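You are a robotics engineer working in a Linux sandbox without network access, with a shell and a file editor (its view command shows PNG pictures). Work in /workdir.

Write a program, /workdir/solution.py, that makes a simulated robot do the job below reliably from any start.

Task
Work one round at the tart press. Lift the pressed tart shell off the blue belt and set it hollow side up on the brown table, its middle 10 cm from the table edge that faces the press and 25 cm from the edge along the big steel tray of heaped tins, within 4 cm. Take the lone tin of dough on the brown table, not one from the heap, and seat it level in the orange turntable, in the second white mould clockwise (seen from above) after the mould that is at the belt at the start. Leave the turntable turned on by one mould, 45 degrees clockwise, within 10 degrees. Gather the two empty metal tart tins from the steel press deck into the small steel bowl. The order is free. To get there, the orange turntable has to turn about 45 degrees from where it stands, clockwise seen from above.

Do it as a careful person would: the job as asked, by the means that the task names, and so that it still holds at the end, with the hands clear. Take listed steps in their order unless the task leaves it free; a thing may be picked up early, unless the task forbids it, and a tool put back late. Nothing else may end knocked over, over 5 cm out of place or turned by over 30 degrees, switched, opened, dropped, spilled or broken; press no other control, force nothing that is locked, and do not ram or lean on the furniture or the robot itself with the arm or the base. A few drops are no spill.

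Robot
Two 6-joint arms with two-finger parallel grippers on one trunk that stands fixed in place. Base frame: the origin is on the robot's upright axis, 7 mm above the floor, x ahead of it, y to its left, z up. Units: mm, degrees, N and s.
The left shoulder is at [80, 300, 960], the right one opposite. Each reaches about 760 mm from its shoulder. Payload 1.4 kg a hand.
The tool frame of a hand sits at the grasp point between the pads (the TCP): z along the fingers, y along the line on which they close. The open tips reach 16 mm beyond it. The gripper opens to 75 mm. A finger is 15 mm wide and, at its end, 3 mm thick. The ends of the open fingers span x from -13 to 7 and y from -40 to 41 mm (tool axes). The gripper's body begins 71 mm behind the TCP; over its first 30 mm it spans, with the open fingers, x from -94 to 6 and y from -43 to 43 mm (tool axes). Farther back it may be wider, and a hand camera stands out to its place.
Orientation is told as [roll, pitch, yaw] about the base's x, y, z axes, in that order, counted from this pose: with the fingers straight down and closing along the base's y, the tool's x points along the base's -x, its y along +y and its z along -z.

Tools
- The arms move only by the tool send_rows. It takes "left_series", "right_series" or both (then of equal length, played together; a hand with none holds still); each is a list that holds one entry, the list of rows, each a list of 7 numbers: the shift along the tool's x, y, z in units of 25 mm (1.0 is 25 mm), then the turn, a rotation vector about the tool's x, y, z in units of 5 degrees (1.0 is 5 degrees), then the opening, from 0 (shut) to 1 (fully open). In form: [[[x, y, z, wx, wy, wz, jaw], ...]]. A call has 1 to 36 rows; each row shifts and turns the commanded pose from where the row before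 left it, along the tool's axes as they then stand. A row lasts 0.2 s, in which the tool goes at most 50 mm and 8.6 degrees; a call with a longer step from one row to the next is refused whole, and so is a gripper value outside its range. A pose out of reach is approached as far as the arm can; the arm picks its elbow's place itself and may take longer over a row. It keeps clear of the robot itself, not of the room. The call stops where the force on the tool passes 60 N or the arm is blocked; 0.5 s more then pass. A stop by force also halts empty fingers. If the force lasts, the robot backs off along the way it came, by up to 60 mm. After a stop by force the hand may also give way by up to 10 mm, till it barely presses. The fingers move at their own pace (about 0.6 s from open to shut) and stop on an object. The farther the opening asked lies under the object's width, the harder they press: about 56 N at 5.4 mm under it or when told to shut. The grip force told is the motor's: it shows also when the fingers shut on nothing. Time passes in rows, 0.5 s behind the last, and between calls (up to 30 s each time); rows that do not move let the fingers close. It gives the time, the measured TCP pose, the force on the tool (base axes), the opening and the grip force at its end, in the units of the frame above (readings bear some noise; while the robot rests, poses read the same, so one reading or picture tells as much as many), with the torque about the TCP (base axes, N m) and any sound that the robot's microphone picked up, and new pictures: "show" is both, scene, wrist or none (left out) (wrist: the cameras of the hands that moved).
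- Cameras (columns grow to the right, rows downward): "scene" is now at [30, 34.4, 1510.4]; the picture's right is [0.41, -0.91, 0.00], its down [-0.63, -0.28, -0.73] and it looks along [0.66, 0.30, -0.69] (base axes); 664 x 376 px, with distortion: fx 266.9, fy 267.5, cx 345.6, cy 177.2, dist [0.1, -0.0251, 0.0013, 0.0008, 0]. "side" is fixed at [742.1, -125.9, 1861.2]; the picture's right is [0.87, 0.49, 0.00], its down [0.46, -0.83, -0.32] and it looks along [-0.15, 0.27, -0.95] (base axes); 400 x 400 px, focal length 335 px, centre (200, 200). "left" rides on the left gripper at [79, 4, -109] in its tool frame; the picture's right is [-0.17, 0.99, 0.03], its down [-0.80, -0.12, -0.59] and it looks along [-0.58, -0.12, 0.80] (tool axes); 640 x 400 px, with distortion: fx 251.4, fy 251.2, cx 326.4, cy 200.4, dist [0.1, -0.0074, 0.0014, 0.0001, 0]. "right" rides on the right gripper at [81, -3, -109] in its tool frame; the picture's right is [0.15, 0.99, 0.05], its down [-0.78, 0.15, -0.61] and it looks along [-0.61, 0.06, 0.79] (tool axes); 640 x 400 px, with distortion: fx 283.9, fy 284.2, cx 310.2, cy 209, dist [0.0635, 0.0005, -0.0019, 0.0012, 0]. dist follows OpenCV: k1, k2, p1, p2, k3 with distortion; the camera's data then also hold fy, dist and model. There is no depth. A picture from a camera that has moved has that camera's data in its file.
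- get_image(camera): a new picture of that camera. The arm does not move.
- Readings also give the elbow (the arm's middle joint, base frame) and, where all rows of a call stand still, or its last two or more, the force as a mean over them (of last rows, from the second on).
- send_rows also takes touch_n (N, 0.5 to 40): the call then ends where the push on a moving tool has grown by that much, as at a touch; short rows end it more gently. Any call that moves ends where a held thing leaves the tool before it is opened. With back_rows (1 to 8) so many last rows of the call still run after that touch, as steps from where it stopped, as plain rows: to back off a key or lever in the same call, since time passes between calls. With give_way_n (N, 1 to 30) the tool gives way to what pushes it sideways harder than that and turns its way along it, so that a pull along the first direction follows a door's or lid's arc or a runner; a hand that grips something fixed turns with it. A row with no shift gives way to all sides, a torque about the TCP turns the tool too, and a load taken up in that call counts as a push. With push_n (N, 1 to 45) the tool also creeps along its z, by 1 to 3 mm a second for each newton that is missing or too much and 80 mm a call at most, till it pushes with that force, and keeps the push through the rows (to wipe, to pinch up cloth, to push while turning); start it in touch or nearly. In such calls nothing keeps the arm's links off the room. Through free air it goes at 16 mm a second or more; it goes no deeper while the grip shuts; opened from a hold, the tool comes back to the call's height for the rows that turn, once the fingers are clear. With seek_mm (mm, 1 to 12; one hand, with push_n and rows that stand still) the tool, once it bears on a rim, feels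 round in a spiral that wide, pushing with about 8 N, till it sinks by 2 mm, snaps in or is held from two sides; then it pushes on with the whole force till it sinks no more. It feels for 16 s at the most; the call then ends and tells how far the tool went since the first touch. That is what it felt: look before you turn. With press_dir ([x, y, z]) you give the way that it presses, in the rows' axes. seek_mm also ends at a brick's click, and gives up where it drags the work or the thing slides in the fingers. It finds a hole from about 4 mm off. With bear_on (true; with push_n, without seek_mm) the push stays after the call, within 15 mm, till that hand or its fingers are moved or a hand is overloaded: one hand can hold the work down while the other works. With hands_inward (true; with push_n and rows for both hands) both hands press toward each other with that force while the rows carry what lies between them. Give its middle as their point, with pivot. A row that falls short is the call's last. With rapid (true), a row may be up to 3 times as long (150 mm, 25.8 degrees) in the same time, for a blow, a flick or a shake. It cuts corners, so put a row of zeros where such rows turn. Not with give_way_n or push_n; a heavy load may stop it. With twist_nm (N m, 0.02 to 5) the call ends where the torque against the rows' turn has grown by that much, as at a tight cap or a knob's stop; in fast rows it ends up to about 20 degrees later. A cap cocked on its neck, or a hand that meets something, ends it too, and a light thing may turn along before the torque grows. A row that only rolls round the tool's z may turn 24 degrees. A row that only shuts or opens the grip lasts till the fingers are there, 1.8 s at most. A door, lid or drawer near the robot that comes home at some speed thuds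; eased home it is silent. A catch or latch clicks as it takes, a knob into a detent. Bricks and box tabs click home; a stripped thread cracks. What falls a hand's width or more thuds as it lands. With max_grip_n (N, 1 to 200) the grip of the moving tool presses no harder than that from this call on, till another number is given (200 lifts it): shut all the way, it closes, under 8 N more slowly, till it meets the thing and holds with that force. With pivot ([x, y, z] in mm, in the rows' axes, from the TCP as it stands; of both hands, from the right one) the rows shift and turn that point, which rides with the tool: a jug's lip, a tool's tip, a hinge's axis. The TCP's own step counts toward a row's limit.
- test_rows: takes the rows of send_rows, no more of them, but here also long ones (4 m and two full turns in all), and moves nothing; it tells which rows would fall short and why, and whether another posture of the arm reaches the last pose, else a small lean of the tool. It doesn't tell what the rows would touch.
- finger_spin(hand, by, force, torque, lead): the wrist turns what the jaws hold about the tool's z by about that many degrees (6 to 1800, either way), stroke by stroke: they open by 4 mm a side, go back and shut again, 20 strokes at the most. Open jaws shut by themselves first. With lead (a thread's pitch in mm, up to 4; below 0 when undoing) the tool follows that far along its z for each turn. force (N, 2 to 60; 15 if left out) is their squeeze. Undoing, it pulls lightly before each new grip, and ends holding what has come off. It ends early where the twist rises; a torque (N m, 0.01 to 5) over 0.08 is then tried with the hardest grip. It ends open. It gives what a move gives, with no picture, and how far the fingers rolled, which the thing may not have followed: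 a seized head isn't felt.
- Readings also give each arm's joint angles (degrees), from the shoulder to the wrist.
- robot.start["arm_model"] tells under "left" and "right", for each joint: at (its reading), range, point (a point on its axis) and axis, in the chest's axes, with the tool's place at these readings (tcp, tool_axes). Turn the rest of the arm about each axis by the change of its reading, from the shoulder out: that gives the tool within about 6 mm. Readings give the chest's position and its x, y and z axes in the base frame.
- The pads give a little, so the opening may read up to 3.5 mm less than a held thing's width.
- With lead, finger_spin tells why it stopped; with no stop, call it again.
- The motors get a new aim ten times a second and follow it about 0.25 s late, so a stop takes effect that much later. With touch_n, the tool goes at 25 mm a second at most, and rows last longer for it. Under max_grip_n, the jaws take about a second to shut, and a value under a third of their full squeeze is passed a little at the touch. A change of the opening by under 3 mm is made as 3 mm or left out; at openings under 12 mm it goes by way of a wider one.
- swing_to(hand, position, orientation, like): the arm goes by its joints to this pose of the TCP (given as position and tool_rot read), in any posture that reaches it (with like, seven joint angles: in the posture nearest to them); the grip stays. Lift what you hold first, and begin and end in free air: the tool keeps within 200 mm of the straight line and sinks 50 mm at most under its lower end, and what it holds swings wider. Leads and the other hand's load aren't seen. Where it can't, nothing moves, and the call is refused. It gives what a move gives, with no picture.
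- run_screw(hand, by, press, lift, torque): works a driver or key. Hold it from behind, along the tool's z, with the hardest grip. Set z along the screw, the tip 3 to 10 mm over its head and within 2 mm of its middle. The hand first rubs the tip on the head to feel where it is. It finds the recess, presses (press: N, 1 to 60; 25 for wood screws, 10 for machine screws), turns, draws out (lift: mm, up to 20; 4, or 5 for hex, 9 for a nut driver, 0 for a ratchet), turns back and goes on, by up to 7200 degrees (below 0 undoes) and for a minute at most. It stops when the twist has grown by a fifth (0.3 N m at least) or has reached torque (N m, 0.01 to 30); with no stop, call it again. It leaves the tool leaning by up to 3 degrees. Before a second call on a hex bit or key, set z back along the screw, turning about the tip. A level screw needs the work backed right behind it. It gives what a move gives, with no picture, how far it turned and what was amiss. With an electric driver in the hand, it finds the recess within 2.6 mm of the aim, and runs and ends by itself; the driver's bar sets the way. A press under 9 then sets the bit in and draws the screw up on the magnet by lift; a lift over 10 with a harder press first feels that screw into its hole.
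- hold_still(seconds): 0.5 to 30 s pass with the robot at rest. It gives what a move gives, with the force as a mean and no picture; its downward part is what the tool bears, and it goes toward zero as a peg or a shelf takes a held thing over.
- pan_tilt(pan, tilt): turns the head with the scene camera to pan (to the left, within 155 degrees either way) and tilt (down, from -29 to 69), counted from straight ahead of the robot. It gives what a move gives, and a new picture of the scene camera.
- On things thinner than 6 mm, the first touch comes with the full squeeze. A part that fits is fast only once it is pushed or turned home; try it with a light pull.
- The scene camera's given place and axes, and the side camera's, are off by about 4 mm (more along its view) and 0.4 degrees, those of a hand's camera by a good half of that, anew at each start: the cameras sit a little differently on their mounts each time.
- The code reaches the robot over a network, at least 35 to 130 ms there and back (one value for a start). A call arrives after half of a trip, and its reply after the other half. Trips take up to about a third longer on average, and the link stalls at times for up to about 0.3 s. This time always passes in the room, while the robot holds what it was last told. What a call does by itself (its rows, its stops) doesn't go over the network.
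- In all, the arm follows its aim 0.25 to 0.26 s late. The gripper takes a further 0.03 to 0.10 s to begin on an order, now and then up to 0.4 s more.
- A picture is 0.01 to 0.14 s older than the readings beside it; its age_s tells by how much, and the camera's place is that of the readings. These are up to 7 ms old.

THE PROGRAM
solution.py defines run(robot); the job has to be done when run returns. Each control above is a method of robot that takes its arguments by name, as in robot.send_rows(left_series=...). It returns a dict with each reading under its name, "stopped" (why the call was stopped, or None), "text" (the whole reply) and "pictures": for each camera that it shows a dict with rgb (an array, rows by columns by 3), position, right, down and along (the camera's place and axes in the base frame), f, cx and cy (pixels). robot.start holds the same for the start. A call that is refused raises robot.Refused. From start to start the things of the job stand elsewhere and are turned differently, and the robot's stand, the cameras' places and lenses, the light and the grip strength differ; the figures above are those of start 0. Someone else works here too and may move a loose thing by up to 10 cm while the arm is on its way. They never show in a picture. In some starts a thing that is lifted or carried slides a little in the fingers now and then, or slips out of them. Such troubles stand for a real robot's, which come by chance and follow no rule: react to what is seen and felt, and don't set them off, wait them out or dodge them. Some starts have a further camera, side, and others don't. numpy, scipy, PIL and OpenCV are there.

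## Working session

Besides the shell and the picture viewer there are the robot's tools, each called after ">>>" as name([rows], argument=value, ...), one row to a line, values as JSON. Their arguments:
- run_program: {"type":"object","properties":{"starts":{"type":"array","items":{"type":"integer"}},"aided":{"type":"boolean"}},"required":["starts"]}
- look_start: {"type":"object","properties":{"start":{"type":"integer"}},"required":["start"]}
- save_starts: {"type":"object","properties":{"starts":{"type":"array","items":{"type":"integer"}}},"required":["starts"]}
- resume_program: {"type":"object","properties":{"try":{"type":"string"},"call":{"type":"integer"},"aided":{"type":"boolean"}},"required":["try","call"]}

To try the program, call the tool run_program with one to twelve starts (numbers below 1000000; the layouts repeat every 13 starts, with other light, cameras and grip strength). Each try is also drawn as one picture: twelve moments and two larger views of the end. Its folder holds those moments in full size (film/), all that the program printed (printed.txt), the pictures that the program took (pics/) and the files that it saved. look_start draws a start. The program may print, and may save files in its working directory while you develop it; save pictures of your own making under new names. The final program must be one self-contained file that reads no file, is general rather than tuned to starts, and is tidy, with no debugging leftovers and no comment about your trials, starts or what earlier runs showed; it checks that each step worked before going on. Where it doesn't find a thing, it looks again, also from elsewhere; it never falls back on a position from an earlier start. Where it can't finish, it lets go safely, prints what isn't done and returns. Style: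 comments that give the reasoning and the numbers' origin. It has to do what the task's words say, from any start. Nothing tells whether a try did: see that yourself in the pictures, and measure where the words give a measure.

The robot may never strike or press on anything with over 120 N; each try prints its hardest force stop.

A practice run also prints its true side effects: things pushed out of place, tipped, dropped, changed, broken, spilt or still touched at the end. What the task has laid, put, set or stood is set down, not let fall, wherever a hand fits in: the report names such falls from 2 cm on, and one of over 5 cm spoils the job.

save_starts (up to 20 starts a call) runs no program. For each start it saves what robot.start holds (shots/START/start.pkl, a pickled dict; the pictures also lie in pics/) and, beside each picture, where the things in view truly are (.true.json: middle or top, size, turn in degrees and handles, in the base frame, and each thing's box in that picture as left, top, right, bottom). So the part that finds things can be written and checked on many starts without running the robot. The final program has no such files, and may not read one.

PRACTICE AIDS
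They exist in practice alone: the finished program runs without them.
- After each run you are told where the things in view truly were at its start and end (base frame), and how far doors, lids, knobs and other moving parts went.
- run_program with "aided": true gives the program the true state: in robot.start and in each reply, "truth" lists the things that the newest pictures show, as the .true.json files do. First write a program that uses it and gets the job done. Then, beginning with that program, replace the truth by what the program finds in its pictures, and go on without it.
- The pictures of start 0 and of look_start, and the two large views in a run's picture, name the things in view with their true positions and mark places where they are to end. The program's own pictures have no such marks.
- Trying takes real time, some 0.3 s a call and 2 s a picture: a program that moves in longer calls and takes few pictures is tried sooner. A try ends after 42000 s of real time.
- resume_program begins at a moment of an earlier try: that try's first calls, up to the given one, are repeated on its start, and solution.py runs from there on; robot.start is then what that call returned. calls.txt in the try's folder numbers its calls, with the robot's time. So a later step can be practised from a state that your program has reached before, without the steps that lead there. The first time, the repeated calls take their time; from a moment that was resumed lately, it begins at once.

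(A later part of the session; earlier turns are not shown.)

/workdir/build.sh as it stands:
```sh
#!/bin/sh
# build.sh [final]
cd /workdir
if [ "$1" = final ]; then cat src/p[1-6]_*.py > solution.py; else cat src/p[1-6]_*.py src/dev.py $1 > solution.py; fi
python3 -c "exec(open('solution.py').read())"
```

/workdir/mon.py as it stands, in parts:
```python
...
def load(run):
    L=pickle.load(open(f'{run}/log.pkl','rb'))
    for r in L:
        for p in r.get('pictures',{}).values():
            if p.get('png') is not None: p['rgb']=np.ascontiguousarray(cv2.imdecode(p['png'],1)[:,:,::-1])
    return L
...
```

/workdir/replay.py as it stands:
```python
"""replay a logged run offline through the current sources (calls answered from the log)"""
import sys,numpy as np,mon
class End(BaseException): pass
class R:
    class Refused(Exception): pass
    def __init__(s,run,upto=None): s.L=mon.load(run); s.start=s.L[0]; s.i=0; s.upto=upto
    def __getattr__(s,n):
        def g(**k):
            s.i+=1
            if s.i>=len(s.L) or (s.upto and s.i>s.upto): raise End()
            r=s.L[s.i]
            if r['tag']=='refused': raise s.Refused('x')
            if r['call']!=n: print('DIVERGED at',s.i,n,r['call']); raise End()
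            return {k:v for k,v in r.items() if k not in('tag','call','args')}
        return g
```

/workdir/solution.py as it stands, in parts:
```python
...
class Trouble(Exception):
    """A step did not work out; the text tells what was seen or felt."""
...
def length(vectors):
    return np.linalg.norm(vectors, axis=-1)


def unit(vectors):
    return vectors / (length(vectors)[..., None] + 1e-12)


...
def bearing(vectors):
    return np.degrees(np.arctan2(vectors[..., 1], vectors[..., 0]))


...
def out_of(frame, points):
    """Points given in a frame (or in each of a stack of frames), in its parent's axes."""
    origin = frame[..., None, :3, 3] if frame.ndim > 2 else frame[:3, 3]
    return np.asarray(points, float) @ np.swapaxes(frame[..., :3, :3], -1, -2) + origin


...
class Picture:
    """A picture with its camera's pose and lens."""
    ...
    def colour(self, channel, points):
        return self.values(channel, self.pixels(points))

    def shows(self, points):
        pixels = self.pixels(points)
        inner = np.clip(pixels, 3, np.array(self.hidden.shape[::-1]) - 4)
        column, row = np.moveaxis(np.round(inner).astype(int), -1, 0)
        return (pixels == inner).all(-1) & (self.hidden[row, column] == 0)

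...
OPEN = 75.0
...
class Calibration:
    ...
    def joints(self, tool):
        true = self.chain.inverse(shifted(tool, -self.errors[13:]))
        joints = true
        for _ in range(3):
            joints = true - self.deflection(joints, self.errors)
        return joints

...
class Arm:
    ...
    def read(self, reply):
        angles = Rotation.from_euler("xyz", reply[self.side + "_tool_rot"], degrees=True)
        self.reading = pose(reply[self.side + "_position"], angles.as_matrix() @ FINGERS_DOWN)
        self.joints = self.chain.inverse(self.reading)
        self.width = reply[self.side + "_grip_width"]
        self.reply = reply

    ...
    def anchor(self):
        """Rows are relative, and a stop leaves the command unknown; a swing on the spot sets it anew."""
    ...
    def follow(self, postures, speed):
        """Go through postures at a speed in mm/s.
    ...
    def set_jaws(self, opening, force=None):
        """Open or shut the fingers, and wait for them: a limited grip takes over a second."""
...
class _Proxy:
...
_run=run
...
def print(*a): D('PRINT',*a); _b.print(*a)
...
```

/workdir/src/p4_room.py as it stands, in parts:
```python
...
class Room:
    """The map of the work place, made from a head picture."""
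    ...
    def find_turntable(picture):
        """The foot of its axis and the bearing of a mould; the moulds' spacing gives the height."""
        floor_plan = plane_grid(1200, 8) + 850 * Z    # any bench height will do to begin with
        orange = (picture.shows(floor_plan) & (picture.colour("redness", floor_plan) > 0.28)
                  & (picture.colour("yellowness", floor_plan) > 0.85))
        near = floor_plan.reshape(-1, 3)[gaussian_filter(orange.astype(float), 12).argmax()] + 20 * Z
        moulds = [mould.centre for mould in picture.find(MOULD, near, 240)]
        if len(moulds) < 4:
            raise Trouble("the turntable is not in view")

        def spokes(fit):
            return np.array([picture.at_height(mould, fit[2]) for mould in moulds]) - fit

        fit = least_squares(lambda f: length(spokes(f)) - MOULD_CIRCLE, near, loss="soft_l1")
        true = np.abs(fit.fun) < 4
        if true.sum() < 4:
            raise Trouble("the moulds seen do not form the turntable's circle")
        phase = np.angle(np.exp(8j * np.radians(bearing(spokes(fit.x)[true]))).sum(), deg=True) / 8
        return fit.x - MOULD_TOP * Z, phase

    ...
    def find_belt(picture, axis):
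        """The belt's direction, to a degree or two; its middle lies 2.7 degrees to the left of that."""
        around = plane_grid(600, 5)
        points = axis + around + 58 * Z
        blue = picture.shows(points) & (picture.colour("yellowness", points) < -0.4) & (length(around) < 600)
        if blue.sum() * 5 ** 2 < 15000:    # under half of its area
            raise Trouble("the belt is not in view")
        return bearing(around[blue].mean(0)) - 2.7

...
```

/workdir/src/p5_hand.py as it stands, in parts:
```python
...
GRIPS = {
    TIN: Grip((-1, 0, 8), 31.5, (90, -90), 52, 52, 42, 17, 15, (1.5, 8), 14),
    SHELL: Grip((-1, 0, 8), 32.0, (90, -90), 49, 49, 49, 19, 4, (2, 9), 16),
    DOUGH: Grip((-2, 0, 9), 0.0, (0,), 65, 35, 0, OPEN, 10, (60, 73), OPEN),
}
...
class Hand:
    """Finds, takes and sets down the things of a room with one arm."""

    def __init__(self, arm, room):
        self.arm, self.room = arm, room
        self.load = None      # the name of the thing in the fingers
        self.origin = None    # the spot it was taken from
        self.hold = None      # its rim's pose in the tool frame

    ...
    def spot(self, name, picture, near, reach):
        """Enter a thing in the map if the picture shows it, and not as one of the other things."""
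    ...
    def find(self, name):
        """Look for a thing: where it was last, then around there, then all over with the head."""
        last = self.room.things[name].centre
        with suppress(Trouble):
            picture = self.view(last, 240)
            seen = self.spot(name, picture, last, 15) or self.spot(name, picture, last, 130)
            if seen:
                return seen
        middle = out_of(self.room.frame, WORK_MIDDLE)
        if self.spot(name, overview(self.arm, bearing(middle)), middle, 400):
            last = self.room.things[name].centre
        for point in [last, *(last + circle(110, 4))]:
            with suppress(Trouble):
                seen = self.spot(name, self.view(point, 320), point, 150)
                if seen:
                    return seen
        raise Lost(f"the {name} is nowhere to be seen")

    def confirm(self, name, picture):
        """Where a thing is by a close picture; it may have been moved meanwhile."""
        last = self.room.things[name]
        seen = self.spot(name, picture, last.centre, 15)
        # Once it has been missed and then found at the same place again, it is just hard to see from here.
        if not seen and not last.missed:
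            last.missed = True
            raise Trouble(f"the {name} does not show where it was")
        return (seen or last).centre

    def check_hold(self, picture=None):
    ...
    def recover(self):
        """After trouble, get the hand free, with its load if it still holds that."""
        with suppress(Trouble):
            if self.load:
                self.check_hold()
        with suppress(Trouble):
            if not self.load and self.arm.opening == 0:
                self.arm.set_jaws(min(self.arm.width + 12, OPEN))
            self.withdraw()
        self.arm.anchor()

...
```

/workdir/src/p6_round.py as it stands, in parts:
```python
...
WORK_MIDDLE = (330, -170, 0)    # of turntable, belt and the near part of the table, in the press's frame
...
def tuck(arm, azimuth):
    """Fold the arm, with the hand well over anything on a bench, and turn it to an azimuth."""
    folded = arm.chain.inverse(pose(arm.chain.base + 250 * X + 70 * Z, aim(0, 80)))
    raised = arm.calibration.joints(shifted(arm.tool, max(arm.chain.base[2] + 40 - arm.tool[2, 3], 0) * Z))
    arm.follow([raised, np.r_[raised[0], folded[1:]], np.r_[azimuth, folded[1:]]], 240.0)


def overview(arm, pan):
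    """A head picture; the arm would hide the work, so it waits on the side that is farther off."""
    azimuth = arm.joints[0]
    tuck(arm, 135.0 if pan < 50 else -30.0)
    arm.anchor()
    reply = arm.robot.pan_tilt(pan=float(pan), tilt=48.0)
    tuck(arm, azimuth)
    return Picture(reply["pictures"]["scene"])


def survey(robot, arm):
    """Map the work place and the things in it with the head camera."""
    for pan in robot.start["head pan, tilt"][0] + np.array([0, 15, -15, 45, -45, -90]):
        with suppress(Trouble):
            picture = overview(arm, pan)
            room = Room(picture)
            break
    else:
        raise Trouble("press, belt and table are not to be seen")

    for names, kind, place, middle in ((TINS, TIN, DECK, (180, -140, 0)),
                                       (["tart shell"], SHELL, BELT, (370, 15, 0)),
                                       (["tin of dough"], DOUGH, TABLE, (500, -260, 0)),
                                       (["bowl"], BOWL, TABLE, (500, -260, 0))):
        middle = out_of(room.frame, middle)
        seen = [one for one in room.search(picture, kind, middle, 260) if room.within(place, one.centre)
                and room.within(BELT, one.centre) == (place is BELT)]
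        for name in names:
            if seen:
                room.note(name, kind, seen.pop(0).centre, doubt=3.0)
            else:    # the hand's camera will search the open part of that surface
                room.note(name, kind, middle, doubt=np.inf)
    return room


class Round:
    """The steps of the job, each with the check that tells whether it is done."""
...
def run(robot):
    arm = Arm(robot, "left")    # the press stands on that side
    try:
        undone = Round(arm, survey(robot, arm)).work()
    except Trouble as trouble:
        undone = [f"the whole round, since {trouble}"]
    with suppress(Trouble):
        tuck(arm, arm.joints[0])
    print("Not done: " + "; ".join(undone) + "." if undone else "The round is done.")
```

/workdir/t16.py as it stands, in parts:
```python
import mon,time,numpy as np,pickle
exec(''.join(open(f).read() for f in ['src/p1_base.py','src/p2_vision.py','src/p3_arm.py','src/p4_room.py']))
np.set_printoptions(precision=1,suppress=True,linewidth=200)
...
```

```bash
cd /workdir
python3 - <<'E'
import re
def sub(f,a,b):
    s=open(f).read(); assert s.count(a)==1,(f,a,s.count(a)); open(f,'w').write(s.replace(a,b))
f='src/p4_room.py'
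sub(f,'''> 0.28)
                  & (picture.colour("yellowness", floor_plan) > 0.85))''','''> 0.27)
                  & (picture.colour("yellowness", floor_plan) > 0.65))''')
sub(f,'''        blue = picture.shows(points) & (picture.colour("yellowness", points) < -0.4) & (length(around) < 600)
''','''        blueness = -picture.colour("redness", points) - picture.colour("yellowness", points)
        blue = picture.shows(points) & (blueness > 0.8) & (length(around) < 600)
''')
f='src/p6_round.py'
s=open(f).read()
a=s.index('def overview'); b=s.index('    for names, kind, place')
s=s[:a]+'''def overview(arm, pan, unfold):
    """A head picture; the arm would hide the work, so it waits at the robot's side meanwhile.

    Where the press stands right behind the shoulder, the arm also has to unfold away from it.
    """
    azimuth = arm.joints[0]
    tuck(arm, 140.0)
    arm.anchor()
    if unfold:
        arm.follow([(140, 55, 25, 90, 0, 0)], 200.0)
    reply = arm.robot.pan_tilt(pan=float(pan), tilt=48.0)
    tuck(arm, azimuth)
    return Picture(reply["pictures"]["scene"])


def survey(robot, arm):
    """Map the work place and the things in it; also gives the way to get that head picture again."""
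    for pan, unfold in product(robot.start["head pan, tilt"][0] + np.array([0, 15, -15, 45, -45]), (False, True)):
        look_over = partial(overview, arm, pan, unfold)
        with suppress(Trouble):
            picture = look_over()
            room = Room(picture)
            break
    else:
        raise Trouble("press, belt and table are not to be seen")

'''+s[b:]
open(f,'w').write(s)
sub(f,'''    return room


class Round''','''    return room, look_over


class Round''')
sub(f,'''    def __init__(self, arm, room):
        self.arm, self.room, self.hand = arm, room, Hand(arm, room)''','''    def __init__(self, arm, room, look_over):
        self.arm, self.room, self.hand = arm, room, Hand(arm, room, look_over)''')
sub(f,'Round(arm, survey(robot, arm))','Round(arm, *survey(robot, arm))')
f='src/p5_hand.py'
sub(f,'''    def __init__(self, arm, room):
        self.arm, self.room = arm, room''','''    def __init__(self, arm, room, look_over):
        self.arm, self.room, self.look_over = arm, room, look_over''')
sub(f,'''        middle = out_of(self.room.frame, WORK_MIDDLE)
        if self.spot(name, overview(self.arm, bearing(middle)), middle, 400):''','''        if self.spot(name, self.look_over(), out_of(self.room.frame, WORK_MIDDLE), 400):''')
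sub(f,'''                self.arm.set_jaws(min(self.arm.width + 12, OPEN))''','''                self.arm.set_jaws(GRIPS[self.origin.kind].let_go)''')
sub(f,'''            if not self.load and self.arm.opening == 0:''','''            if not self.load and self.arm.opening == 0 and self.arm.width > 1:    # on something unknown''')
sub(f,'''        seen = self.spot(name, picture, last.centre, 15)
        # Once''','''        before = last.centre
        seen = self.spot(name, picture, before, 15)
        # Once''')
sub(f,'''        return (seen or last).centre
''','''        # A rim seen at under 12 degrees is hardly more than a line.
        return seen.centre if seen and unit(picture.eye - before)[2] > 0.2 else before
''')
E
./build.sh; cat > smoke.py <<'E'
"""dry run against a fake robot: kinematics ideal, pictures from a log (only to catch crashes)"""
import replay,sys
exec(open('solution.py').read())
rr=replay.R(sys.argv[1])
try: _run(_Proxy(rr))
except replay.End: pass
_b.print('reached',rr.i,'of',len(rr.L))
if len(sys.argv)>2: _b.print('\n'.join(l[:200] for l in _TXT if int(l[1:l.index(']')])>=int(sys.argv[2])))
E
python3 smoke.py runs/009_start3; python3 -m pyflakes solution.py 2>&1 | head; python3 - <<'E'
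import mon,numpy as np
L=mon.load('runs/009_start1')
for i in range(30,38):
    r=L[i]; print(i,r['tag'][-25:],r.get('left_position'),r.get('left_grip_width'),[(t['centre'],t['tilt']) for t in r.get('truth',[]) if t['name']=='tin of dough'][:1])
E
```

```text
DIVERGED at 31 send_rows get_image
reached 31 of 32
python3.13: No module named pyflakes
30 ish/seat_dough/take/slide [587.1, 111.4, 833.6] 75.1 [([608.0, 101.0, 811.0], 0)]
31 seat_dough/take/look/look None None [([608.0, 101.0, 811.0], 0)]
32 ish/seat_dough/take/slide [607.2, 103.2, 818.2] 75.1 [([608.0, 101.0, 811.0], 0)]
33 /seat_dough/take/set_jaws [607.4, 103.5, 818.5] 68.7 [([608.0, 100.0, 811.0], 0)]
34 dough/take/lift_off/slide [606.0, 103.7, 842.7] 45.2 [([607.0, 113.0, 811.0], 0)]
35 complish/recover/set_jaws [605.6, 103.2, 842.5] 57.1 [([607.0, 113.0, 811.0], 0)]
36 sh/recover/withdraw/slide [595.6, 106.2, 864.8] 57.1 [([607.0, 113.0, 811.0], 0)]
37 sh/recover/withdraw/slide [593.6, 108.5, 872.6] 57.1 [([607.0, 113.0, 811.0], 0)]
```

>>> run_program(starts=[0,1,5,7,8], aided=true)

```text
start 0: the program ran to its end; ended at 242 s after 142 calls; force stops 0; side effects: none; picture: runs/010_start0/film.png
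truly, at the start (base frame, mm): tart shell middle [767.0, 242.0, 859.0], turned -144.0 degrees; brown table top [718.0, -60.0, 793.0], turned -138.0 degrees; tin of dough middle [645.0, 74.0, 801.0], turned -23.0 degrees; front mould top [428.0, 435.0, 851.0], turned -138.0 degrees; orange turntable middle [523.0, 531.0, 834.0], turned to -0.0 degrees (shut 0.0, open 360.0); browned tart tin middle [484.0, 299.0, 800.0], turned 138.0 degrees; small steel bowl middle [590.0, -85.0, 824.0], turned -45.0 degrees; browned tart tin middle [600.0, 309.0, 800.0], turned -139.0 degrees; tin of dough middle [430.0, -332.0, 849.0], turned -56.0 degrees; tin of dough middle [381.0, -267.0, 841.0], turned -106.0 degrees; tin of dough middle [396.0, -274.0, 816.0], turned 4.0 degrees; tin of dough middle [358.0, -328.0, 826.0], turned 87.0 degrees; tin of dough middle [437.0, -345.0, 835.0], turned 85.0 degrees; tin of dough middle [439.0, -317.0, 820.0], turned 151.0 degrees; tin of dough middle [367.0, -318.0, 806.0], turned -145.0 degrees; tin of dough middle [441.0, -320.0, 806.0], turned -128.0 degrees
truly, at the end (base frame, mm): tart shell middle [694.0, 56.0, 801.0], turned -154.0 degrees; brown table top [718.0, -60.0, 793.0], turned -138.0 degrees; tin of dough middle [390.0, 538.0, 858.0], turned -35.0 degrees; front mould top [388.0, 538.0, 851.0], turned 174.0 degrees; orange turntable middle [523.0, 531.0, 834.0], turned to 48.3 degrees (shut 0.0, open 360.0); browned tart tin middle [576.0, -78.0, 804.0], turned 90.0 degrees; small steel bowl middle [576.0, -78.0, 824.0], turned -50.0 degrees; browned tart tin middle [576.0, -78.0, 808.0], turned 126.0 degrees; tin of dough middle [430.0, -332.0, 849.0], turned -56.0 degrees; tin of dough middle [381.0, -267.0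, 841.0], turned -106.0 degrees; tin of dough middle [396.0, -274.0, 816.0], turned 4.0 degrees; tin of dough middle [358.0, -328.0, 826.0], turned 87.0 degrees; tin of dough middle [437.0, -345.0, 835.0], turned 85.0 degrees; tin of dough middle [439.0, -317.0, 820.0], turned 151.0 degrees; tin of dough middle [367.0, -318.0, 806.0], turned -145.0 degrees; tin of dough middle [441.0, -320.0, 806.0], turned -128.0 degrees
truly, parts that move: orange turntable turns from 0 (shut) to 360 (open) degrees: -0 at the start, -0 to 48.3 on the way, 48.3 at the end; third ejector pin slides from 0 (shut) to 14 (open) mm: -0 at the start, -0 to -0 on the way, -0 at the end; second ejector pin slides from 0 (shut) to 14 (open) mm: -0 at the start, -0 to -0 on the way, -0 at the end
The round is done.

start 1: the program ran to its end; ended at 223 s after 136 calls; force stops 0; side effects: none; picture: runs/010_start1/film.png
truly, at the start (base frame, mm): tart shell middle [743.0, 334.0, 869.0], turned -131.0 degrees; brown table top [712.0, 25.0, 804.0], turned -133.0 degrees; tin of dough middle [628.0, 155.0, 811.0], turned -166.0 degrees; front mould top [385.0, 496.0, 861.0], turned -133.0 degrees; orange turntable middle [472.0, 599.0, 844.0], turned to -0.0 degrees (shut 0.0, open 360.0); browned tart tin middle [439.0, 370.0, 810.0], turned -151.0 degrees; small steel bowl middle [596.0, -38.0, 834.0], turned 71.0 degrees; browned tart tin middle [576.0, 372.0, 810.0], turned -58.0 degrees; tin of dough middle [445.0, -268.0, 860.0], turned -52.0 degrees; tin of dough middle [373.0, -269.0, 836.0], turned 92.0 degrees; tin of dough middle [446.0, -341.0, 858.0], turned 70.0 degrees; tin of dough middle [454.0, -281.0, 845.0], turned 90.0 degrees; tin of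 dough middle [403.0, -353.0, 834.0], turned 61.0 degrees; tin of dough middle [406.0, -340.0, 816.0], turned 60.0 degrees; tin of dough middle [382.0, -259.0, 816.0], turned -140.0 degrees; tin of dough middle [330.0, -315.0, 831.0], turned 140.0 degrees
truly, at the end (base frame, mm): tart shell middle [682.0, 136.0, 811.0], turned -147.0 degrees; brown table top [712.0, 25.0, 804.0], turned -133.0 degrees; tin of dough middle [338.0, 594.0, 868.0], turned -172.0 degrees; front mould top [338.0, 595.0, 861.0], turned 179.0 degrees; orange turntable middle [472.0, 599.0, 844.0], turned to 47.9 degrees (shut 0.0, open 360.0); browned tart tin middle [589.0, -35.0, 814.0], turned 141.0 degrees; small steel bowl middle [589.0, -35.0, 834.0], turned 70.0 degrees; browned tart tin middle [589.0, -35.0, 818.0], turned -111.0 degrees; tin of dough middle [445.0, -268.0, 860.0], turned -52.0 degrees; tin of dough middle [373.0, -269.0, 836.0], turned 92.0 degrees; tin of dough middle [446.0, -341.0, 858.0], turned 70.0 degrees; tin of dough middle [454.0, -281.0, 845.0], turned 90.0 degrees; tin of dough middle [403.0, -353.0, 834.0], turned 61.0 degrees; tin of dough middle [406.0, -340.0, 816.0], turned 60.0 degrees; tin of dough middle [382.0, -259.0, 816.0], turned -140.0 degrees; tin of dough middle [330.0, -315.0, 831.0], turned 140.0 degrees
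truly, parts that move: orange turntable turns from 0 (shut) to 360 (open) degrees: -0 at the start, -0 to 47.9 on the way, 47.9 at the end; third ejector pin slides from 0 (shut) to 14 (open) mm: -0 at the start, -0 to -0 on the way, -0 at the end; second ejector pin slides from 0 (shut) to 14 (open) mm: -0 at the start, -0 to -0 on the way, -0 at the end
The round is done.

start 5: the program ran to its end; ended at 345 s after 223 calls; force stops 6, the hardest at 79 N; side effects: none; picture: runs/010_start5/film.png
truly, at the start (base frame, mm): tart shell middle [429.0, 750.0, 860.0], turned -89.0 degrees; brown table top [604.0, 506.0, 795.0], turned -91.0 degrees; tin of dough middle [473.0, 530.0, 803.0], turned 53.0 degrees; front mould top [45.0, 631.0, 853.0], turned -91.0 degrees; orange turntable middle [40.0, 766.0, 836.0], turned to -0.0 degrees (shut 0.0, open 360.0); browned tart tin middle [191.0, 576.0, 802.0], turned 96.0 degrees; small steel bowl middle [536.0, 401.0, 826.0], turned -111.0 degrees; browned tart tin middle [274.0, 674.0, 802.0], turned -33.0 degrees; dough crumb middle [109.0, 615.0, 835.0], turned -91.0 degrees; second ejector pin middle [139.0, 674.0, 841.0], slid to -0.0 (shut 0.0, open 14.0); third ejector pin middle [45.0, 631.0, 841.0], slid to -0.0 (shut 0.0, open 14.0); first ejector pin middle [174.0, 771.0, 841.0], slid to -0.0 (shut 0.0, open 14.0); fourth ejector pin middle [-52.0, 667.0, 841.0], slid to -0.0 (shut 0.0, open 14.0); sweep arm middle [142.0, 859.0, 888.0], slid to 0.0 (shut 0.0, open 130.0); eighth ejector pin middle [131.0, 865.0, 841.0], slid to -0.0 (shut 0.0, open 14.0); slotted guard door middle [33.0, 836.0, 995.0], turned to 0.0 degrees (shut 0.0, open 110.0)
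truly, at the end (base frame, mm): tart shell middle [506.0, 569.0, 803.0], turned -107.0 degrees; brown table top [604.0, 506.0, 795.0], turned -91.0 degrees; tin of dough middle [-57.0, 674.0, 860.0], turned 68.0 degrees; front mould top [-59.0, 674.0, 853.0], turned -140.0 degrees; orange turntable middle [40.0, 766.0, 836.0], turned to 49.2 degrees (shut 0.0, open 360.0); browned tart tin middle [536.0, 401.0, 806.0], turned 54.0 degrees; small steel bowl middle [536.0, 401.0, 826.0], turned -111.0 degrees; browned tart tin middle [535.0, 401.0, 810.0], turned -91.0 degrees; tin of dough middle [410.0, 241.0, 808.0], turned 93.0 degrees; tin of dough middle [410.0, 232.0, 794.0], turned -145.0 degrees; tin of dough middle [399.0, 4.0, 794.0], turned 52.0 degrees; tin of dough middle [407.0, 234.0, 779.0], turned -20.0 degrees; tin of dough middle [481.0, 2.0, 793.0], turned 47.0 degrees; tin of dough middle [409.0, 9.0, 779.0], turned -100.0 degrees; tin of dough middle [409.0, 10.0, 765.0], turned 4.0 degrees; tin of dough middle [407.0, 231.0, 765.0], turned 62.0 degrees
truly, parts that move: orange turntable turns from 0 (shut) to 360 (open) degrees: -0 at the start, -0 to 49.2 on the way, 49.2 at the end; second ejector pin slides from 0 (shut) to 14 (open) mm: -0 at the start, -0 to -0 on the way, -0 at the end; third ejector pin slides from 0 (shut) to 14 (open) mm: -0 at the start, -0 to -0 on the way, -0 at the end; first ejector pin slides from 0 (shut) to 14 (open) mm: -0 at the start, -0 to -0 on the way, -0 at the end; fourth ejector pin slides from 0 (shut) to 14 (open) mm: -0 at the start, -0 to -0 on the way, -0 at the end; sweep arm slides from 0 (shut) to 130 (open) mm: 0 at the start, 0 to 0 on the way, 0 at the end; eighth ejector pin slides from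 0 (shut) to 14 (open) mm: -0 at the start, -0 to -0 on the way, -0 at the end; slotted guard door turns from 0 (shut) to 110 (open) degrees: 0 at the start, 0 to 0 on the way, 0 at the end
Trouble: the first empty tin does not show where it was.
Trouble: the left arm stopped: stopped in row 1 (left hand): the force on the tool passed its limit at 75 N (the readings are from after the stop); the commanded pose is now the measured one.
Trouble: the left arm stopped: stopped in row 1 (left hand): the force on the tool passed its limit at 79 N (the readings are from after the stop); the commanded pose is now the measured one.
Trouble: the left arm stopped: stopped in row 1 (left hand): the force on the tool passed its limit at 60 N (the readings are from after the stop); the commanded pose is now the measured one.
Trouble: the left arm stopped: stopped in row 1 (left hand): the force on the tool passed its limit at 60 N (the readings are from after the stop); the commanded pose is now the measured one.
Trouble: the left arm stopped: stopped in row 1 (left hand): the force on the tool passed its limit at 60 N (the readings are from after the stop); the commanded pose is now the measured one.
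Trouble: the left arm stopped: stopped in row 1 (left hand): the force on the tool passed its limit at 60 N (the readings are from after the stop); the commanded pose is now the measured one.
The round is done.

start 7: the program ran to its end; ended at 242 s after 145 calls; force stops 0; side effects: none; picture: runs/010_start7/film.png
truly, at the start (base frame, mm): tart shell middle [806.0, 235.0, 857.0], turned -135.0 degrees; brown table top [763.0, -74.0, 792.0], turned -135.0 degrees; tin of dough middle [692.0, 67.0, 799.0], turned -58.0 degrees; front mould top [450.0, 405.0, 849.0], turned -135.0 degrees; orange turntable middle [540.0, 506.0, 833.0], turned to -0.0 degrees (shut 0.0, open 360.0); browned tart tin middle [537.0, 265.0, 799.0], turned -135.0 degrees; small steel bowl middle [681.0, -99.0, 822.0], turned -53.0 degrees; browned tart tin middle [637.0, 276.0, 799.0], turned -60.0 degrees; tin of dough middle [437.0, -298.0, 840.0], turned -104.0 degrees; tin of dough middle [381.0, -321.0, 825.0], turned 50.0 degrees; tin of dough middle [409.0, -269.0, 819.0], turned -54.0 degrees; tin of dough middle [378.0, -287.0, 804.0], turned -173.0 degrees; tin of dough middle [417.0, -360.0, 824.0], turned 90.0 degrees; tin of dough middle [452.0, -304.0, 815.0], turned 7.0 degrees; tin of dough middle [396.0, -221.0, 827.0], turned 174.0 degrees; tin of dough middle [330.0, -294.0, 809.0], turned 120.0 degrees
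truly, at the end (base frame, mm): tart shell middle [727.0, 38.0, 799.0], turned -153.0 degrees; brown table top [763.0, -74.0, 792.0], turned -135.0 degrees; tin of dough middle [404.0, 508.0, 856.0], turned -78.0 degrees; front mould top [405.0, 507.0, 849.0], turned 176.0 degrees; orange turntable middle [540.0, 506.0, 833.0], turned to 48.7 degrees (shut 0.0, open 360.0); browned tart tin middle [674.0, -96.0, 803.0], turned 155.0 degrees; small steel bowl middle [674.0, -96.0, 822.0], turned -54.0 degrees; browned tart tin middle [674.0, -94.0, 808.0], turned -110.0 degrees; tin of dough middle [437.0, -298.0, 840.0], turned -104.0 degrees; tin of dough middle [381.0, -321.0, 825.0], turned 50.0 degrees; tin of dough middle [409.0, -269.0, 819.0], turned -54.0 degrees; tin of dough middle [378.0, -287.0, 804.0], turned -173.0 degrees; tin of dough middle [417.0, -360.0, 824.0], turned 90.0 degrees; tin of dough middle [452.0, -304.0, 815.0], turned 7.0 degrees; tin of dough middle [396.0, -221.0, 827.0], turned 174.0 degrees; tin of dough middle [330.0, -294.0, 809.0], turned 120.0 degrees
truly, parts that move: orange turntable turns from 0 (shut) to 360 (open) degrees: -0 at the start, -0 to 48.7 on the way, 48.7 at the end; third ejector pin slides from 0 (shut) to 14 (open) mm: -0 at the start, -0 to -0 on the way, -0 at the end; second ejector pin slides from 0 (shut) to 14 (open) mm: -0 at the start, -0 to -0 on the way, -0 at the end
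Trouble: the tin of dough does not show where it was.
The round is done.

start 8: the program ran to its end; ended at 226 s after 137 calls; force stops 0; side effects: none; picture: runs/010_start8/film.png
truly, at the start (base frame, mm): tart shell middle [816.0, 228.0, 875.0], turned -146.0 degrees; brown table top [753.0, -81.0, 810.0], turned -139.0 degrees; tin of dough middle [679.0, 54.0, 817.0], turned -83.0 degrees; front mould top [475.0, 420.0, 867.0], turned -139.0 degrees; orange turntable middle [572.0, 514.0, 850.0], turned to -0.0 degrees (shut 0.0, open 360.0); browned tart tin middle [552.0, 273.0, 816.0], turned -139.0 degrees; small steel bowl middle [659.0, -163.0, 840.0], turned 148.0 degrees; browned tart tin middle [653.0, 277.0, 816.0], turned -64.0 degrees; tin of dough middle [354.0, -299.0, 843.0], turned 46.0 degrees; tin of dough middle [305.0, -268.0, 827.0], turned 116.0 degrees; tin of dough middle [282.0, -249.0, 833.0], turned -76.0 degrees; tin of dough middle [294.0, -324.0, 808.0], turned -1.0 degrees; tin of dough middle [353.0, -266.0, 822.0], turned -177.0 degrees; tin of dough middle [340.0, -381.0, 837.0], turned 134.0 degrees; tin of dough middle [387.0, -341.0, 842.0], turned 86.0 degrees; tin of dough middle [340.0, -382.0, 822.0], turned -138.0 degrees
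truly, at the end (base frame, mm): tart shell middle [717.0, 38.0, 817.0], turned -149.0 degrees; brown table top [753.0, -81.0, 810.0], turned -139.0 degrees; tin of dough middle [437.0, 523.0, 874.0], turned -96.0 degrees; front mould top [438.0, 523.0, 867.0], turned 173.0 degrees; orange turntable middle [572.0, 514.0, 850.0], turned to 47.9 degrees (shut 0.0, open 360.0); browned tart tin middle [654.0, -159.0, 820.0], turned 144.0 degrees; small steel bowl middle [654.0, -159.0, 840.0], turned 148.0 degrees; browned tart tin middle [654.0, -159.0, 824.0], turned -144.0 degrees; tin of dough middle [354.0, -299.0, 843.0], turned 46.0 degrees; tin of dough middle [305.0, -268.0, 827.0], turned 116.0 degrees; tin of dough middle [282.0, -249.0, 833.0], turned -76.0 degrees; tin of dough middle [294.0, -324.0, 808.0], turned -1.0 degrees; tin of dough middle [353.0, -266.0, 822.0], turned -177.0 degrees; tin of dough middle [300.0, -322.0, 793.0], turned 65.0 degrees; tin of dough middle [340.0, -381.0, 837.0], turned 134.0 degrees; tin of dough middle [387.0, -341.0, 842.0], turned 86.0 degrees
truly, parts that move: orange turntable turns from 0 (shut) to 360 (open) degrees: -0 at the start, -0 to 47.9 on the way, 47.9 at the end; third ejector pin slides from 0 (shut) to 14 (open) mm: -0 at the start, -0 to -0 on the way, -0 at the end; second ejector pin slides from 0 (shut) to 14 (open) mm: -0 at the start, -0 to -0 on the way, -0 at the end
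Trouble: the second empty tin does not show where it was.
The round is done.
```

```bash
cd /workdir && cp solution.py old/sol_010.py; grep -v '\]  look' runs/010_start5/dbg.txt | grep -v TEXT | sed 's/(the readings are from after the stop); the commanded pose is now the measured one//; s/Trouble: the left arm stopped: //' | cut -c1-150 | awk 'NR>28' | head -90
```

```text
[70]   hold [-3.9 21.9 25. ] [ -5.   67.9 -73.2] w 4.90 true-est [ 1.4 -5.7  3. ] tilt 4
[70] release at [ 435.3 -209.4   21.6] pitch 49 swing -0 roll 85 elbow 106 rim [0.  0.  3.7] tilt 2
[72]   hold [-2.3 21.4 21.7] [ -4.9  68.5 -72.7] w 4.90 true-est [ 4.8 -5.2  4.6] tilt 4
[72] release at [ 438.5 -209.2   22. ] pitch 53 swing -0 roll 85 elbow 102 rim [0.  0.  4.3] tilt 6
[75]   settle 2 [ 0.9 -0.8 -0. ] F [ 2.   1.2 -3.5]
[76]   settle 0 [-1.6 -0.4  1.4] F [-3.  -1.5  1.4]
[77]   jaws (16,) 15.90 0.10
[81]  spot tart shell 15 [ 467.4 -193.6   13.8] s 0.97 lean 0 el 71 true-est [ 0.2 -6.4  6.3] tilt 0
[83]  spot first empty tin 15 [ 151.2 -189.7   12.2] s 0.83 lean 2 el 72 true-est [ 1.3 -4.5  6.5] tilt 0
[83] grip empty tin at [ 135.2 -222.4   18.8] pitch 52 swing -0 roll 86 elbow 154
[85]  spot first empty tin 15 [ 151.9 -189.4   12.1] s 0.74 lean 1 el 46 true-est [ 4.6 -1.8  6.6] tilt 0
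[86]   settle 0 [-1.  -0.8  0.8] F [-0.9 -0.6  2.5]
[87]  spot first empty tin 15 NONE true-est [23.6 15.2  6.2] tilt 0
[87] PRINT Trouble: the first empty tin does not show where it was.
[91]  spot first empty tin 15 NONE true-est [23.6 15.2  6.2] tilt 0
[91]  spot first empty tin 130 [ 174.4 -169.4   12.2] s 0.80 lean 2 el 66 true-est [ 1.1 -4.8  6.5] tilt 0
[91] grip empty tin at [ 157.1 -201.4   18.8] pitch 52 swing -0 roll 86 elbow 149
[93]  spot first empty tin 15 [ 174.4 -168.    11.4] s 0.84 lean 7 el 46 true-est [ 1.1 -6.1  7.3] tilt 0
[94]   settle 0 [-1.  -0.5  1.3] F [-0.1 -0.3  2. ]
[95]  spot first empty tin 15 [ 175.7 -167.6   11.7] s 0.79 lean 2 el 38 true-est [-0.2 -6.6  6.9] tilt 0
[98]   settle 2 [-4.3 -6.8  1.7] F [ -4.2 -23.1  25. ]
[99] PRINT stopped in row 1 (left hand): the force on the tool passed its limit at 75 N .
[100]   jaws (16,) 16.80 0.10
[105]  spot first empty tin 15 [ 174.3 -168.9   12.2] s 0.84 lean 3 el 72 true-est [ 1.2 -5.3  6.5] tilt 0
[105] grip empty tin at [ 157.  -201.    18.8] pitch 52 swing -0 roll 86 elbow 148
[107]  spot first empty tin 15 [ 174.2 -168.5   11.4] s 0.83 lean 6 el 46 true-est [ 1.3 -5.6  7.2] tilt 0
[108]   settle 0 [-1.  -1.1 -0.5] F [-0.1 -1.3  1.5]
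[109]  spot first empty tin 15 [ 176.4 -167.9   11.8] s 0.80 lean 3 el 38 true-est [-0.9 -6.3  6.9] tilt 0
[112]   settle 2 [-5.3 -8.9  0.7] F [ -5.8 -28.   30.4]
[113] PRINT stopped in row 1 (left hand): the force on the tool passed its limit at 79 N .
[114]   jaws (16,) 15.10 0.10
[119]  spot first empty tin 15 [ 173.7 -169.5   12.2] s 0.84 lean 3 el 73 true-est [ 1.8 -5.6  6.5] tilt 0
[119] grip empty tin at [ 156.5 -201.6   18.8] pitch 52 swing -0 roll 86 elbow 149
[121]  spot first empty tin 15 [ 173.1 -168.7   11.5] s 0.84 lean 6 el 46 true-est [ 2.4 -6.4  7.2] tilt 0
[122]   settle 0 [-0.9 -0.6 -1.3] F [ 0.4 -0.6  2.4]
[123]  spot first empty tin 15 [ 175.5 -168.4   11.9] s 0.80 lean 1 el 37 true-est [-0.  -6.7  6.8] tilt 0
[126]   settle 2 [-5.2 -9.3  0.8] F [ -6.  -26.5  32.9]
[127]   jaws (0, 15) 2.60 9.80
[129]   hold [-1.  21.1 31.4] [ -0.   74.3 -66.9] w 2.30 true-est [-0.7 -0.5  0.6] tilt 9
[129] release at [ 469.9 -366.8   67. ] pitch 72 swing -0 roll 87 elbow 86 rim [  0.    0.  -16.9] tilt 30
[131]   hold [-1.  21.1 31.4] [ -0.   74.3 -66.9] w 2.30 true-est [-1.1 -2.9  6.8] tilt 27
[131]  spot bowl 15 [ 497.3 -361.2   58. ] s 0.92 lean 1 el 56 true-est [ 1.  -6.6  8.7] tilt 0
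[131] release at [ 468.  -366.9   67. ] pitch 72 swing -0 roll 87 elbow 87 rim [  0.    0.  -14.3] tilt 30
[132]   settle 0 [ 0.1 -0.   1.9] F [-4.5  0.9  1.2]
[133]   settle 0 [-0.9  0.9 -0.2] F [-2.  -0.8  0.8]
[134]   jaws (14,) 14.20 0.00
[138]  spot bowl 15 [ 498.1 -361.2   58.6] s 0.93 lean 1 el 72 true-est [ 0.1 -6.6  8.1] tilt 0
[139]  spot first empty tin 160 NONE true-est [  0.1  -6.6 -35.9] tilt 0
[141]  spot second empty tin 15 NONE true-est [55.4 43.9  6.2] tilt 0
[141]  spot second empty tin 130 [234.2 -91.2  12.3] s 0.81 lean 1 el 59 true-est [ 1.  -4.7  6.4] tilt 0
[141] grip empty tin at [ 215.6 -122.5   18.8] pitch 52 swing -0 roll 88 elbow 126
[143]  spot second empty tin 15 [236.4 -90.7  12.4] s 0.79 lean 2 el 46 true-est [-1.2 -5.2  6.3] tilt 0
[144]   settle 0 [ 0.2 -0.8 -0.6] F [-0.8 -0.4  2. ]
[145]  spot second empty tin 15 [237.2 -89.4  12.2] s 0.76 lean 1 el 38 true-est [-2.1 -6.5  6.5] tilt 0
[148]   settle 2 [-4.2 -8.4  4.1] F [ -7.7 -18.4  19.8]
[149] PRINT stopped in row 1 (left hand): the force on the tool passed its limit at 60 N .
[150]   jaws (14,) 14.80 0.00
[155]  spot second empty tin 15 [236.1 -91.6  12.4] s 0.86 lean 6 el 72 true-est [-0.9 -4.3  6.3] tilt 0
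[155] grip empty tin at [ 217.4 -122.8   18.8] pitch 52 swing -0 roll 88 elbow 126
[157]  spot second empty tin 15 [235.  -89.6  12.4] s 0.79 lean 2 el 47 true-est [ 0.2 -6.3  6.3] tilt 0
[158]   settle 0 [ 0.4 -0.5 -0.7] F [0.1 0.1 2.1]
[159]  spot second empty tin 15 [235.8 -88.9  12.1] s 0.76 lean 2 el 38 true-est [-0.6 -7.   6.5] tilt 0
[162]   settle 2 [-4.4 -7.9  4.5] F [ -6.7 -20.1  21.6]
[163] PRINT stopped in row 1 (left hand): the force on the tool passed its limit at 60 N .
[164]   jaws (14,) 15.10 0.10
[169]  spot second empty tin 15 [235.3 -92.3  12.3] s 0.83 lean 3 el 65 true-est [-0.1 -3.6  6.4] tilt 0
[169] grip empty tin at [ 216.6 -123.6   18.8] pitch 52 swing -0 roll 88 elbow 126
[171]  spot second empty tin 15 [235.1 -90.7  12.4] s 0.79 lean 2 el 46 true-est [ 0.1 -5.2  6.3] tilt 0
[172]   settle 0 [-0.3 -0.1 -1.1] F [ 1.2 -0.6  2.9]
[173]  spot second empty tin 15 [235.6 -89.1  12.1] s 0.77 lean 2 el 38 true-est [-0.4 -6.8  6.6] tilt 0
[176]   settle 2 [-4.  -7.8  5.1] F [ -6.7 -19.4  20.7]
[177] PRINT stopped in row 1 (left hand): the force on the tool passed its limit at 60 N .
[178]   jaws (14,) 14.80 0.00
[183]  spot second empty tin 15 [235.2 -92.1  12.3] s 0.82 lean 1 el 65 true-est [ 0.  -3.8  6.3] tilt 0
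[183] grip empty tin at [ 216.5 -123.4   18.8] pitch 52 swing -0 roll 88 elbow 126
[185]  spot second empty tin 15 [235.4 -90.5  12.4] s 0.78 lean 3 el 46 true-est [-0.2 -5.4  6.3] tilt 0
[186]   settle 0 [-0.4  0.1 -0.9] F [ 0.1 -1.9 -1.5]
[187]  spot second empty tin 15 [236.4 -89.7  12.2] s 0.78 lean 2 el 38 true-est [-1.2 -6.2  6.5] tilt 0
[190]   settle 2 [-3.8 -7.5  4.7] F [ -6.4 -19.4  19.9]
[191] PRINT stopped in row 1 (left hand): the force on the tool passed its limit at 60 N .
[192]   jaws (14,) 15.40 0.00
[197]  spot second empty tin 15 [236.  -92.2  12.4] s 0.85 lean 5 el 72 true-est [-0.8 -3.7  6.3] tilt 0
[197] grip empty tin at [ 217.2 -123.4   18.8] pitch 52 swing -0 roll 88 elbow 126
[199]  spot second empty tin 15 [235.6 -91.   12.4] s 0.79 lean 2 el 47 true-est [-0.4 -4.9  6.2] tilt 0
[200]   settle 0 [ 0.3 -0.3 -0.7] F [ 0.  -0.7  3. ]
[201]  spot second empty tin 15 [235.5 -89.8  12.3] s 0.76 lean 1 el 38 true-est [-0.4 -6.1  6.4] tilt 0
[204]   settle 2 [-2.9 -7.6  4.9] F [ -7.  -20.7  20.7]
[205]   jaws (0, 15) 4.10 16.10
[208]   hold [-1.  21.1 31.4] [ -0.   74.3 -66.9] w 2.30 true-est [ 3.4 -5.2  3.2] tilt 9
[208] release at [ 468.9 -366.9   67. ] pitch 72 swing -0 roll 87 elbow 86 rim [  0.    0.  -16.9] tilt 30
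```

```bash
cd /workdir && cat > moves.py <<'E'
"""when did a named thing move (aided logs)"""
import pickle,sys,numpy as np
np.set_printoptions(precision=1,suppress=True)
name=sys.argv[1]
for rn in sys.argv[2:]:
    L=pickle.load(open(f'{rn}/log.pkl','rb')); last=None
    for i,r in enumerate(L):
        c=[t for t in r.get('truth',[]) if t['name']==name]
        if not c: continue
        p=np.array(c[0]['centre'])
        if last is not None and np.linalg.norm(p-last)>1.5: print(rn[-7:],i,r['tag'][-30:],p-last,c[0].get('tilt'),r.get('left_wrist_force'))
        last=p
E
python3 moves.py 'small steel bowl' runs/010_start*; for k in 0 1 7 8; do echo == $k; grep -A9 'grip empty' runs/010_start$k/dbg.txt | grep -B1 'jaws' | cut -c1-100 | grep -v '^--'; grep -B5 'jaws (14' runs/010_start$k/dbg.txt | grep -v 'settle\|^--\|jaws' | cut -c1-150; done
```

```text
_start0 103 h/gather_tin/set_down/set_jaws [-3.  2.  0.] 0 [0.7, -1.9, 0.5]
_start0 104 er_tin/set_down/withdraw/slide [-3.  1.  0.] 0 [9.5, -7.6, -0.1]
_start0 132 h/gather_tin/set_down/set_jaws [-6.  3.  0.] 0 [-6.1, 5.6, 0.4]
_start0 133 er_tin/set_down/withdraw/slide [-2.  1.  0.] 0 [6.5, -5.2, 0.4]
_start1 101 h/gather_tin/set_down/set_jaws [-2.  1.  2.] 3 [0.7, 0.9, 0.3]
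_start1 102 er_tin/set_down/withdraw/slide [-3.  1. -2.] 0 [7.3, -5.3, 0.2]
_start7 111 er_tin/set_down/withdraw/slide [-4.  2.  0.] 0 [8.3, -6.2, -1.7]
_start7 136 er_tin/set_down/withdraw/slide [-3.  1.  0.] 0 [-1.0, 0.0, -1.1]
_start8 96 er_tin/set_down/withdraw/slide [-3.  2.  0.] 0 [9.4, -5.6, -1.3]
_start8 128 er_tin/set_down/withdraw/slide [-3.  2.  0.] 0 [8.2, -5.2, -2.3]
== 0
[91]   settle 2 [-4.7  2.2  0.4] F [-9.2 -0.8 10. ]
[92]   jaws (0, 15) 3.90 17.50
[119]   settle 0 [-1.3  0.7  0.8] F [-4.2  0.1  1.5]
[120]   jaws (0, 15) 3.30 21.00
[96]   hold [-1.  21.1 31.4] [ -0.   74.3 -66.9] w 3.70 true-est [-0.7 -2.7  0.6] tilt 17
[96]  spot bowl 15 [ 502.8 -364.8   60.7] s 0.92 lean 0 el 50 true-est [-1.4 -3.4 -0.6] tilt 0
[96] release at [ 473.9 -360.9   66.8] pitch 60 swing -16 roll 97 elbow 40 rim [  4.1  -2.9 -10.6] tilt 18
[125]   hold [-1.  21.1 31.4] [ -0.   74.3 -66.9] w 2.60 true-est [-3.3 -0.4 -4.2] tilt 24
[125]  spot bowl 15 [ 499.7 -368.3   61.4] s 0.89 lean 0 el 52 true-est [-2.7 -0.3 -1.3] tilt 0
[125] release at [ 467.8 -365.5   68.5] pitch 66 swing -16 roll 97 elbow 28 rim [  0.   0. -13.] tilt 24
== 1
[93]   settle 2 [2.6 0.8 2.5] F [-2.6 -2.5  3.6]
[94]   jaws (0, 15) 4.10 19.00
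[115]   settle 2 [2.7 0.3 3. ] F [-1.6  0.1  3.8]
[116]   jaws (0, 15) 2.40 28.00
[98]   hold [-1.  21.1 31.4] [ -0.   74.3 -66.9] w 3.70 true-est [0.5 3.4 1.1] tilt 20
[98]  spot bowl 15 [ 527.7 -378.2   61.7] s 0.89 lean 0 el 51 true-est [3.2 4.3 1. ] tilt 0
[98] release at [ 495.8 -374.9   67.8] pitch 66 swing -16 roll 103 elbow 28 rim [  0.   0. -14.] tilt 24
[121]   hold [-1.  21.1 31.4] [ -0.   74.3 -66.9] w 2.40 true-est [-1.4  3.9  2.7] tilt 22
[121]  spot bowl 15 [ 523.5 -380.1   61.8] s 0.88 lean 0 el 53 true-est [1.5 4.8 0.9] tilt 0
[121] release at [ 491.7 -376.7   71.4] pitch 66 swing -16 roll 103 elbow 32 rim [  0.    0.  -10.5] tilt 24
== 7
[101]   settle 2 [-4.4 -1.2  1.7] F [-13.3   1.2  10.6]
[102]   jaws (0, 15) 3.10 17.70
[125]   settle 2 [-0.5 -1.1  2.5] F [-2.7 -0.2  5.5]
[126]   jaws (0, 15) 3.20 16.80
[106]   hold [-1.  21.1 31.4] [ -0.   74.3 -66.9] w 3.10 true-est [-3.6 -7.2 -0.7] tilt 8
[106]  spot bowl 15 [ 527.2 -333.5   61. ] s 0.85 lean 0 el 35 true-est [-1.9 -5.7 -2.8] tilt 0
[106] release at [ 489.5 -330.7   72.4] pitch 36 swing -16 roll 98 elbow 33 rim [ 0.  0. 10.] tilt 6
[131]   hold [-1.  21.1 31.4] [ -0.   74.3 -66.9] w 3.10 true-est [-3.8 -6.6 -1.5] tilt 7
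[131]  spot bowl 15 [ 523.4 -334.8   60.6] s 0.87 lean 0 el 40 true-est [-2.4 -5.4 -2.4] tilt 0
[131] release at [ 490.7 -330.9   70. ] pitch 39 swing -16 roll 98 elbow 26 rim [ 4.2 -2.7  6. ] tilt 3
== 8
[87]   settle 1 [ 0.9 -0.2  0.8] F [-4.6  1.   1.8]
[88]   jaws (0, 15) 2.80 11.30
[117]   settle 2 [-1.6  0.3  0.4] F [-4.4 -0.4  5.1]
[118]   jaws (0, 15) 3.50 13.80
[92]   hold [-1.  21.1 31.4] [ -0.   74.3 -66.9] w 2.40 true-est [-5.5 -3.3  3. ] tilt 17
[92]  spot bowl 15 [ 569.4 -378.9   63.4] s 0.83 lean 0 el 38 true-est [-5.   3.1  3.9] tilt 0
[92] release at [ 534.  -365.8   73.1] pitch 30 swing -32 roll 111 elbow 24 rim [ 0.   0.  12.3] tilt 12
[122]   hold [-1.  21.1 31.4] [ -0.   74.3 -66.9] w 3.10 true-est [-4.9 -2.1  3.1] tilt 14
[122]  spot bowl 15 [ 566.9 -379.7   63.8] s 0.85 lean 0 el 38 true-est [-5.6  3.7  3.5] tilt 0
[122] release at [ 531.5 -366.6   73.1] pitch 30 swing -32 roll 111 elbow 27 rim [ 0.  -0.  11.9] tilt 12
```

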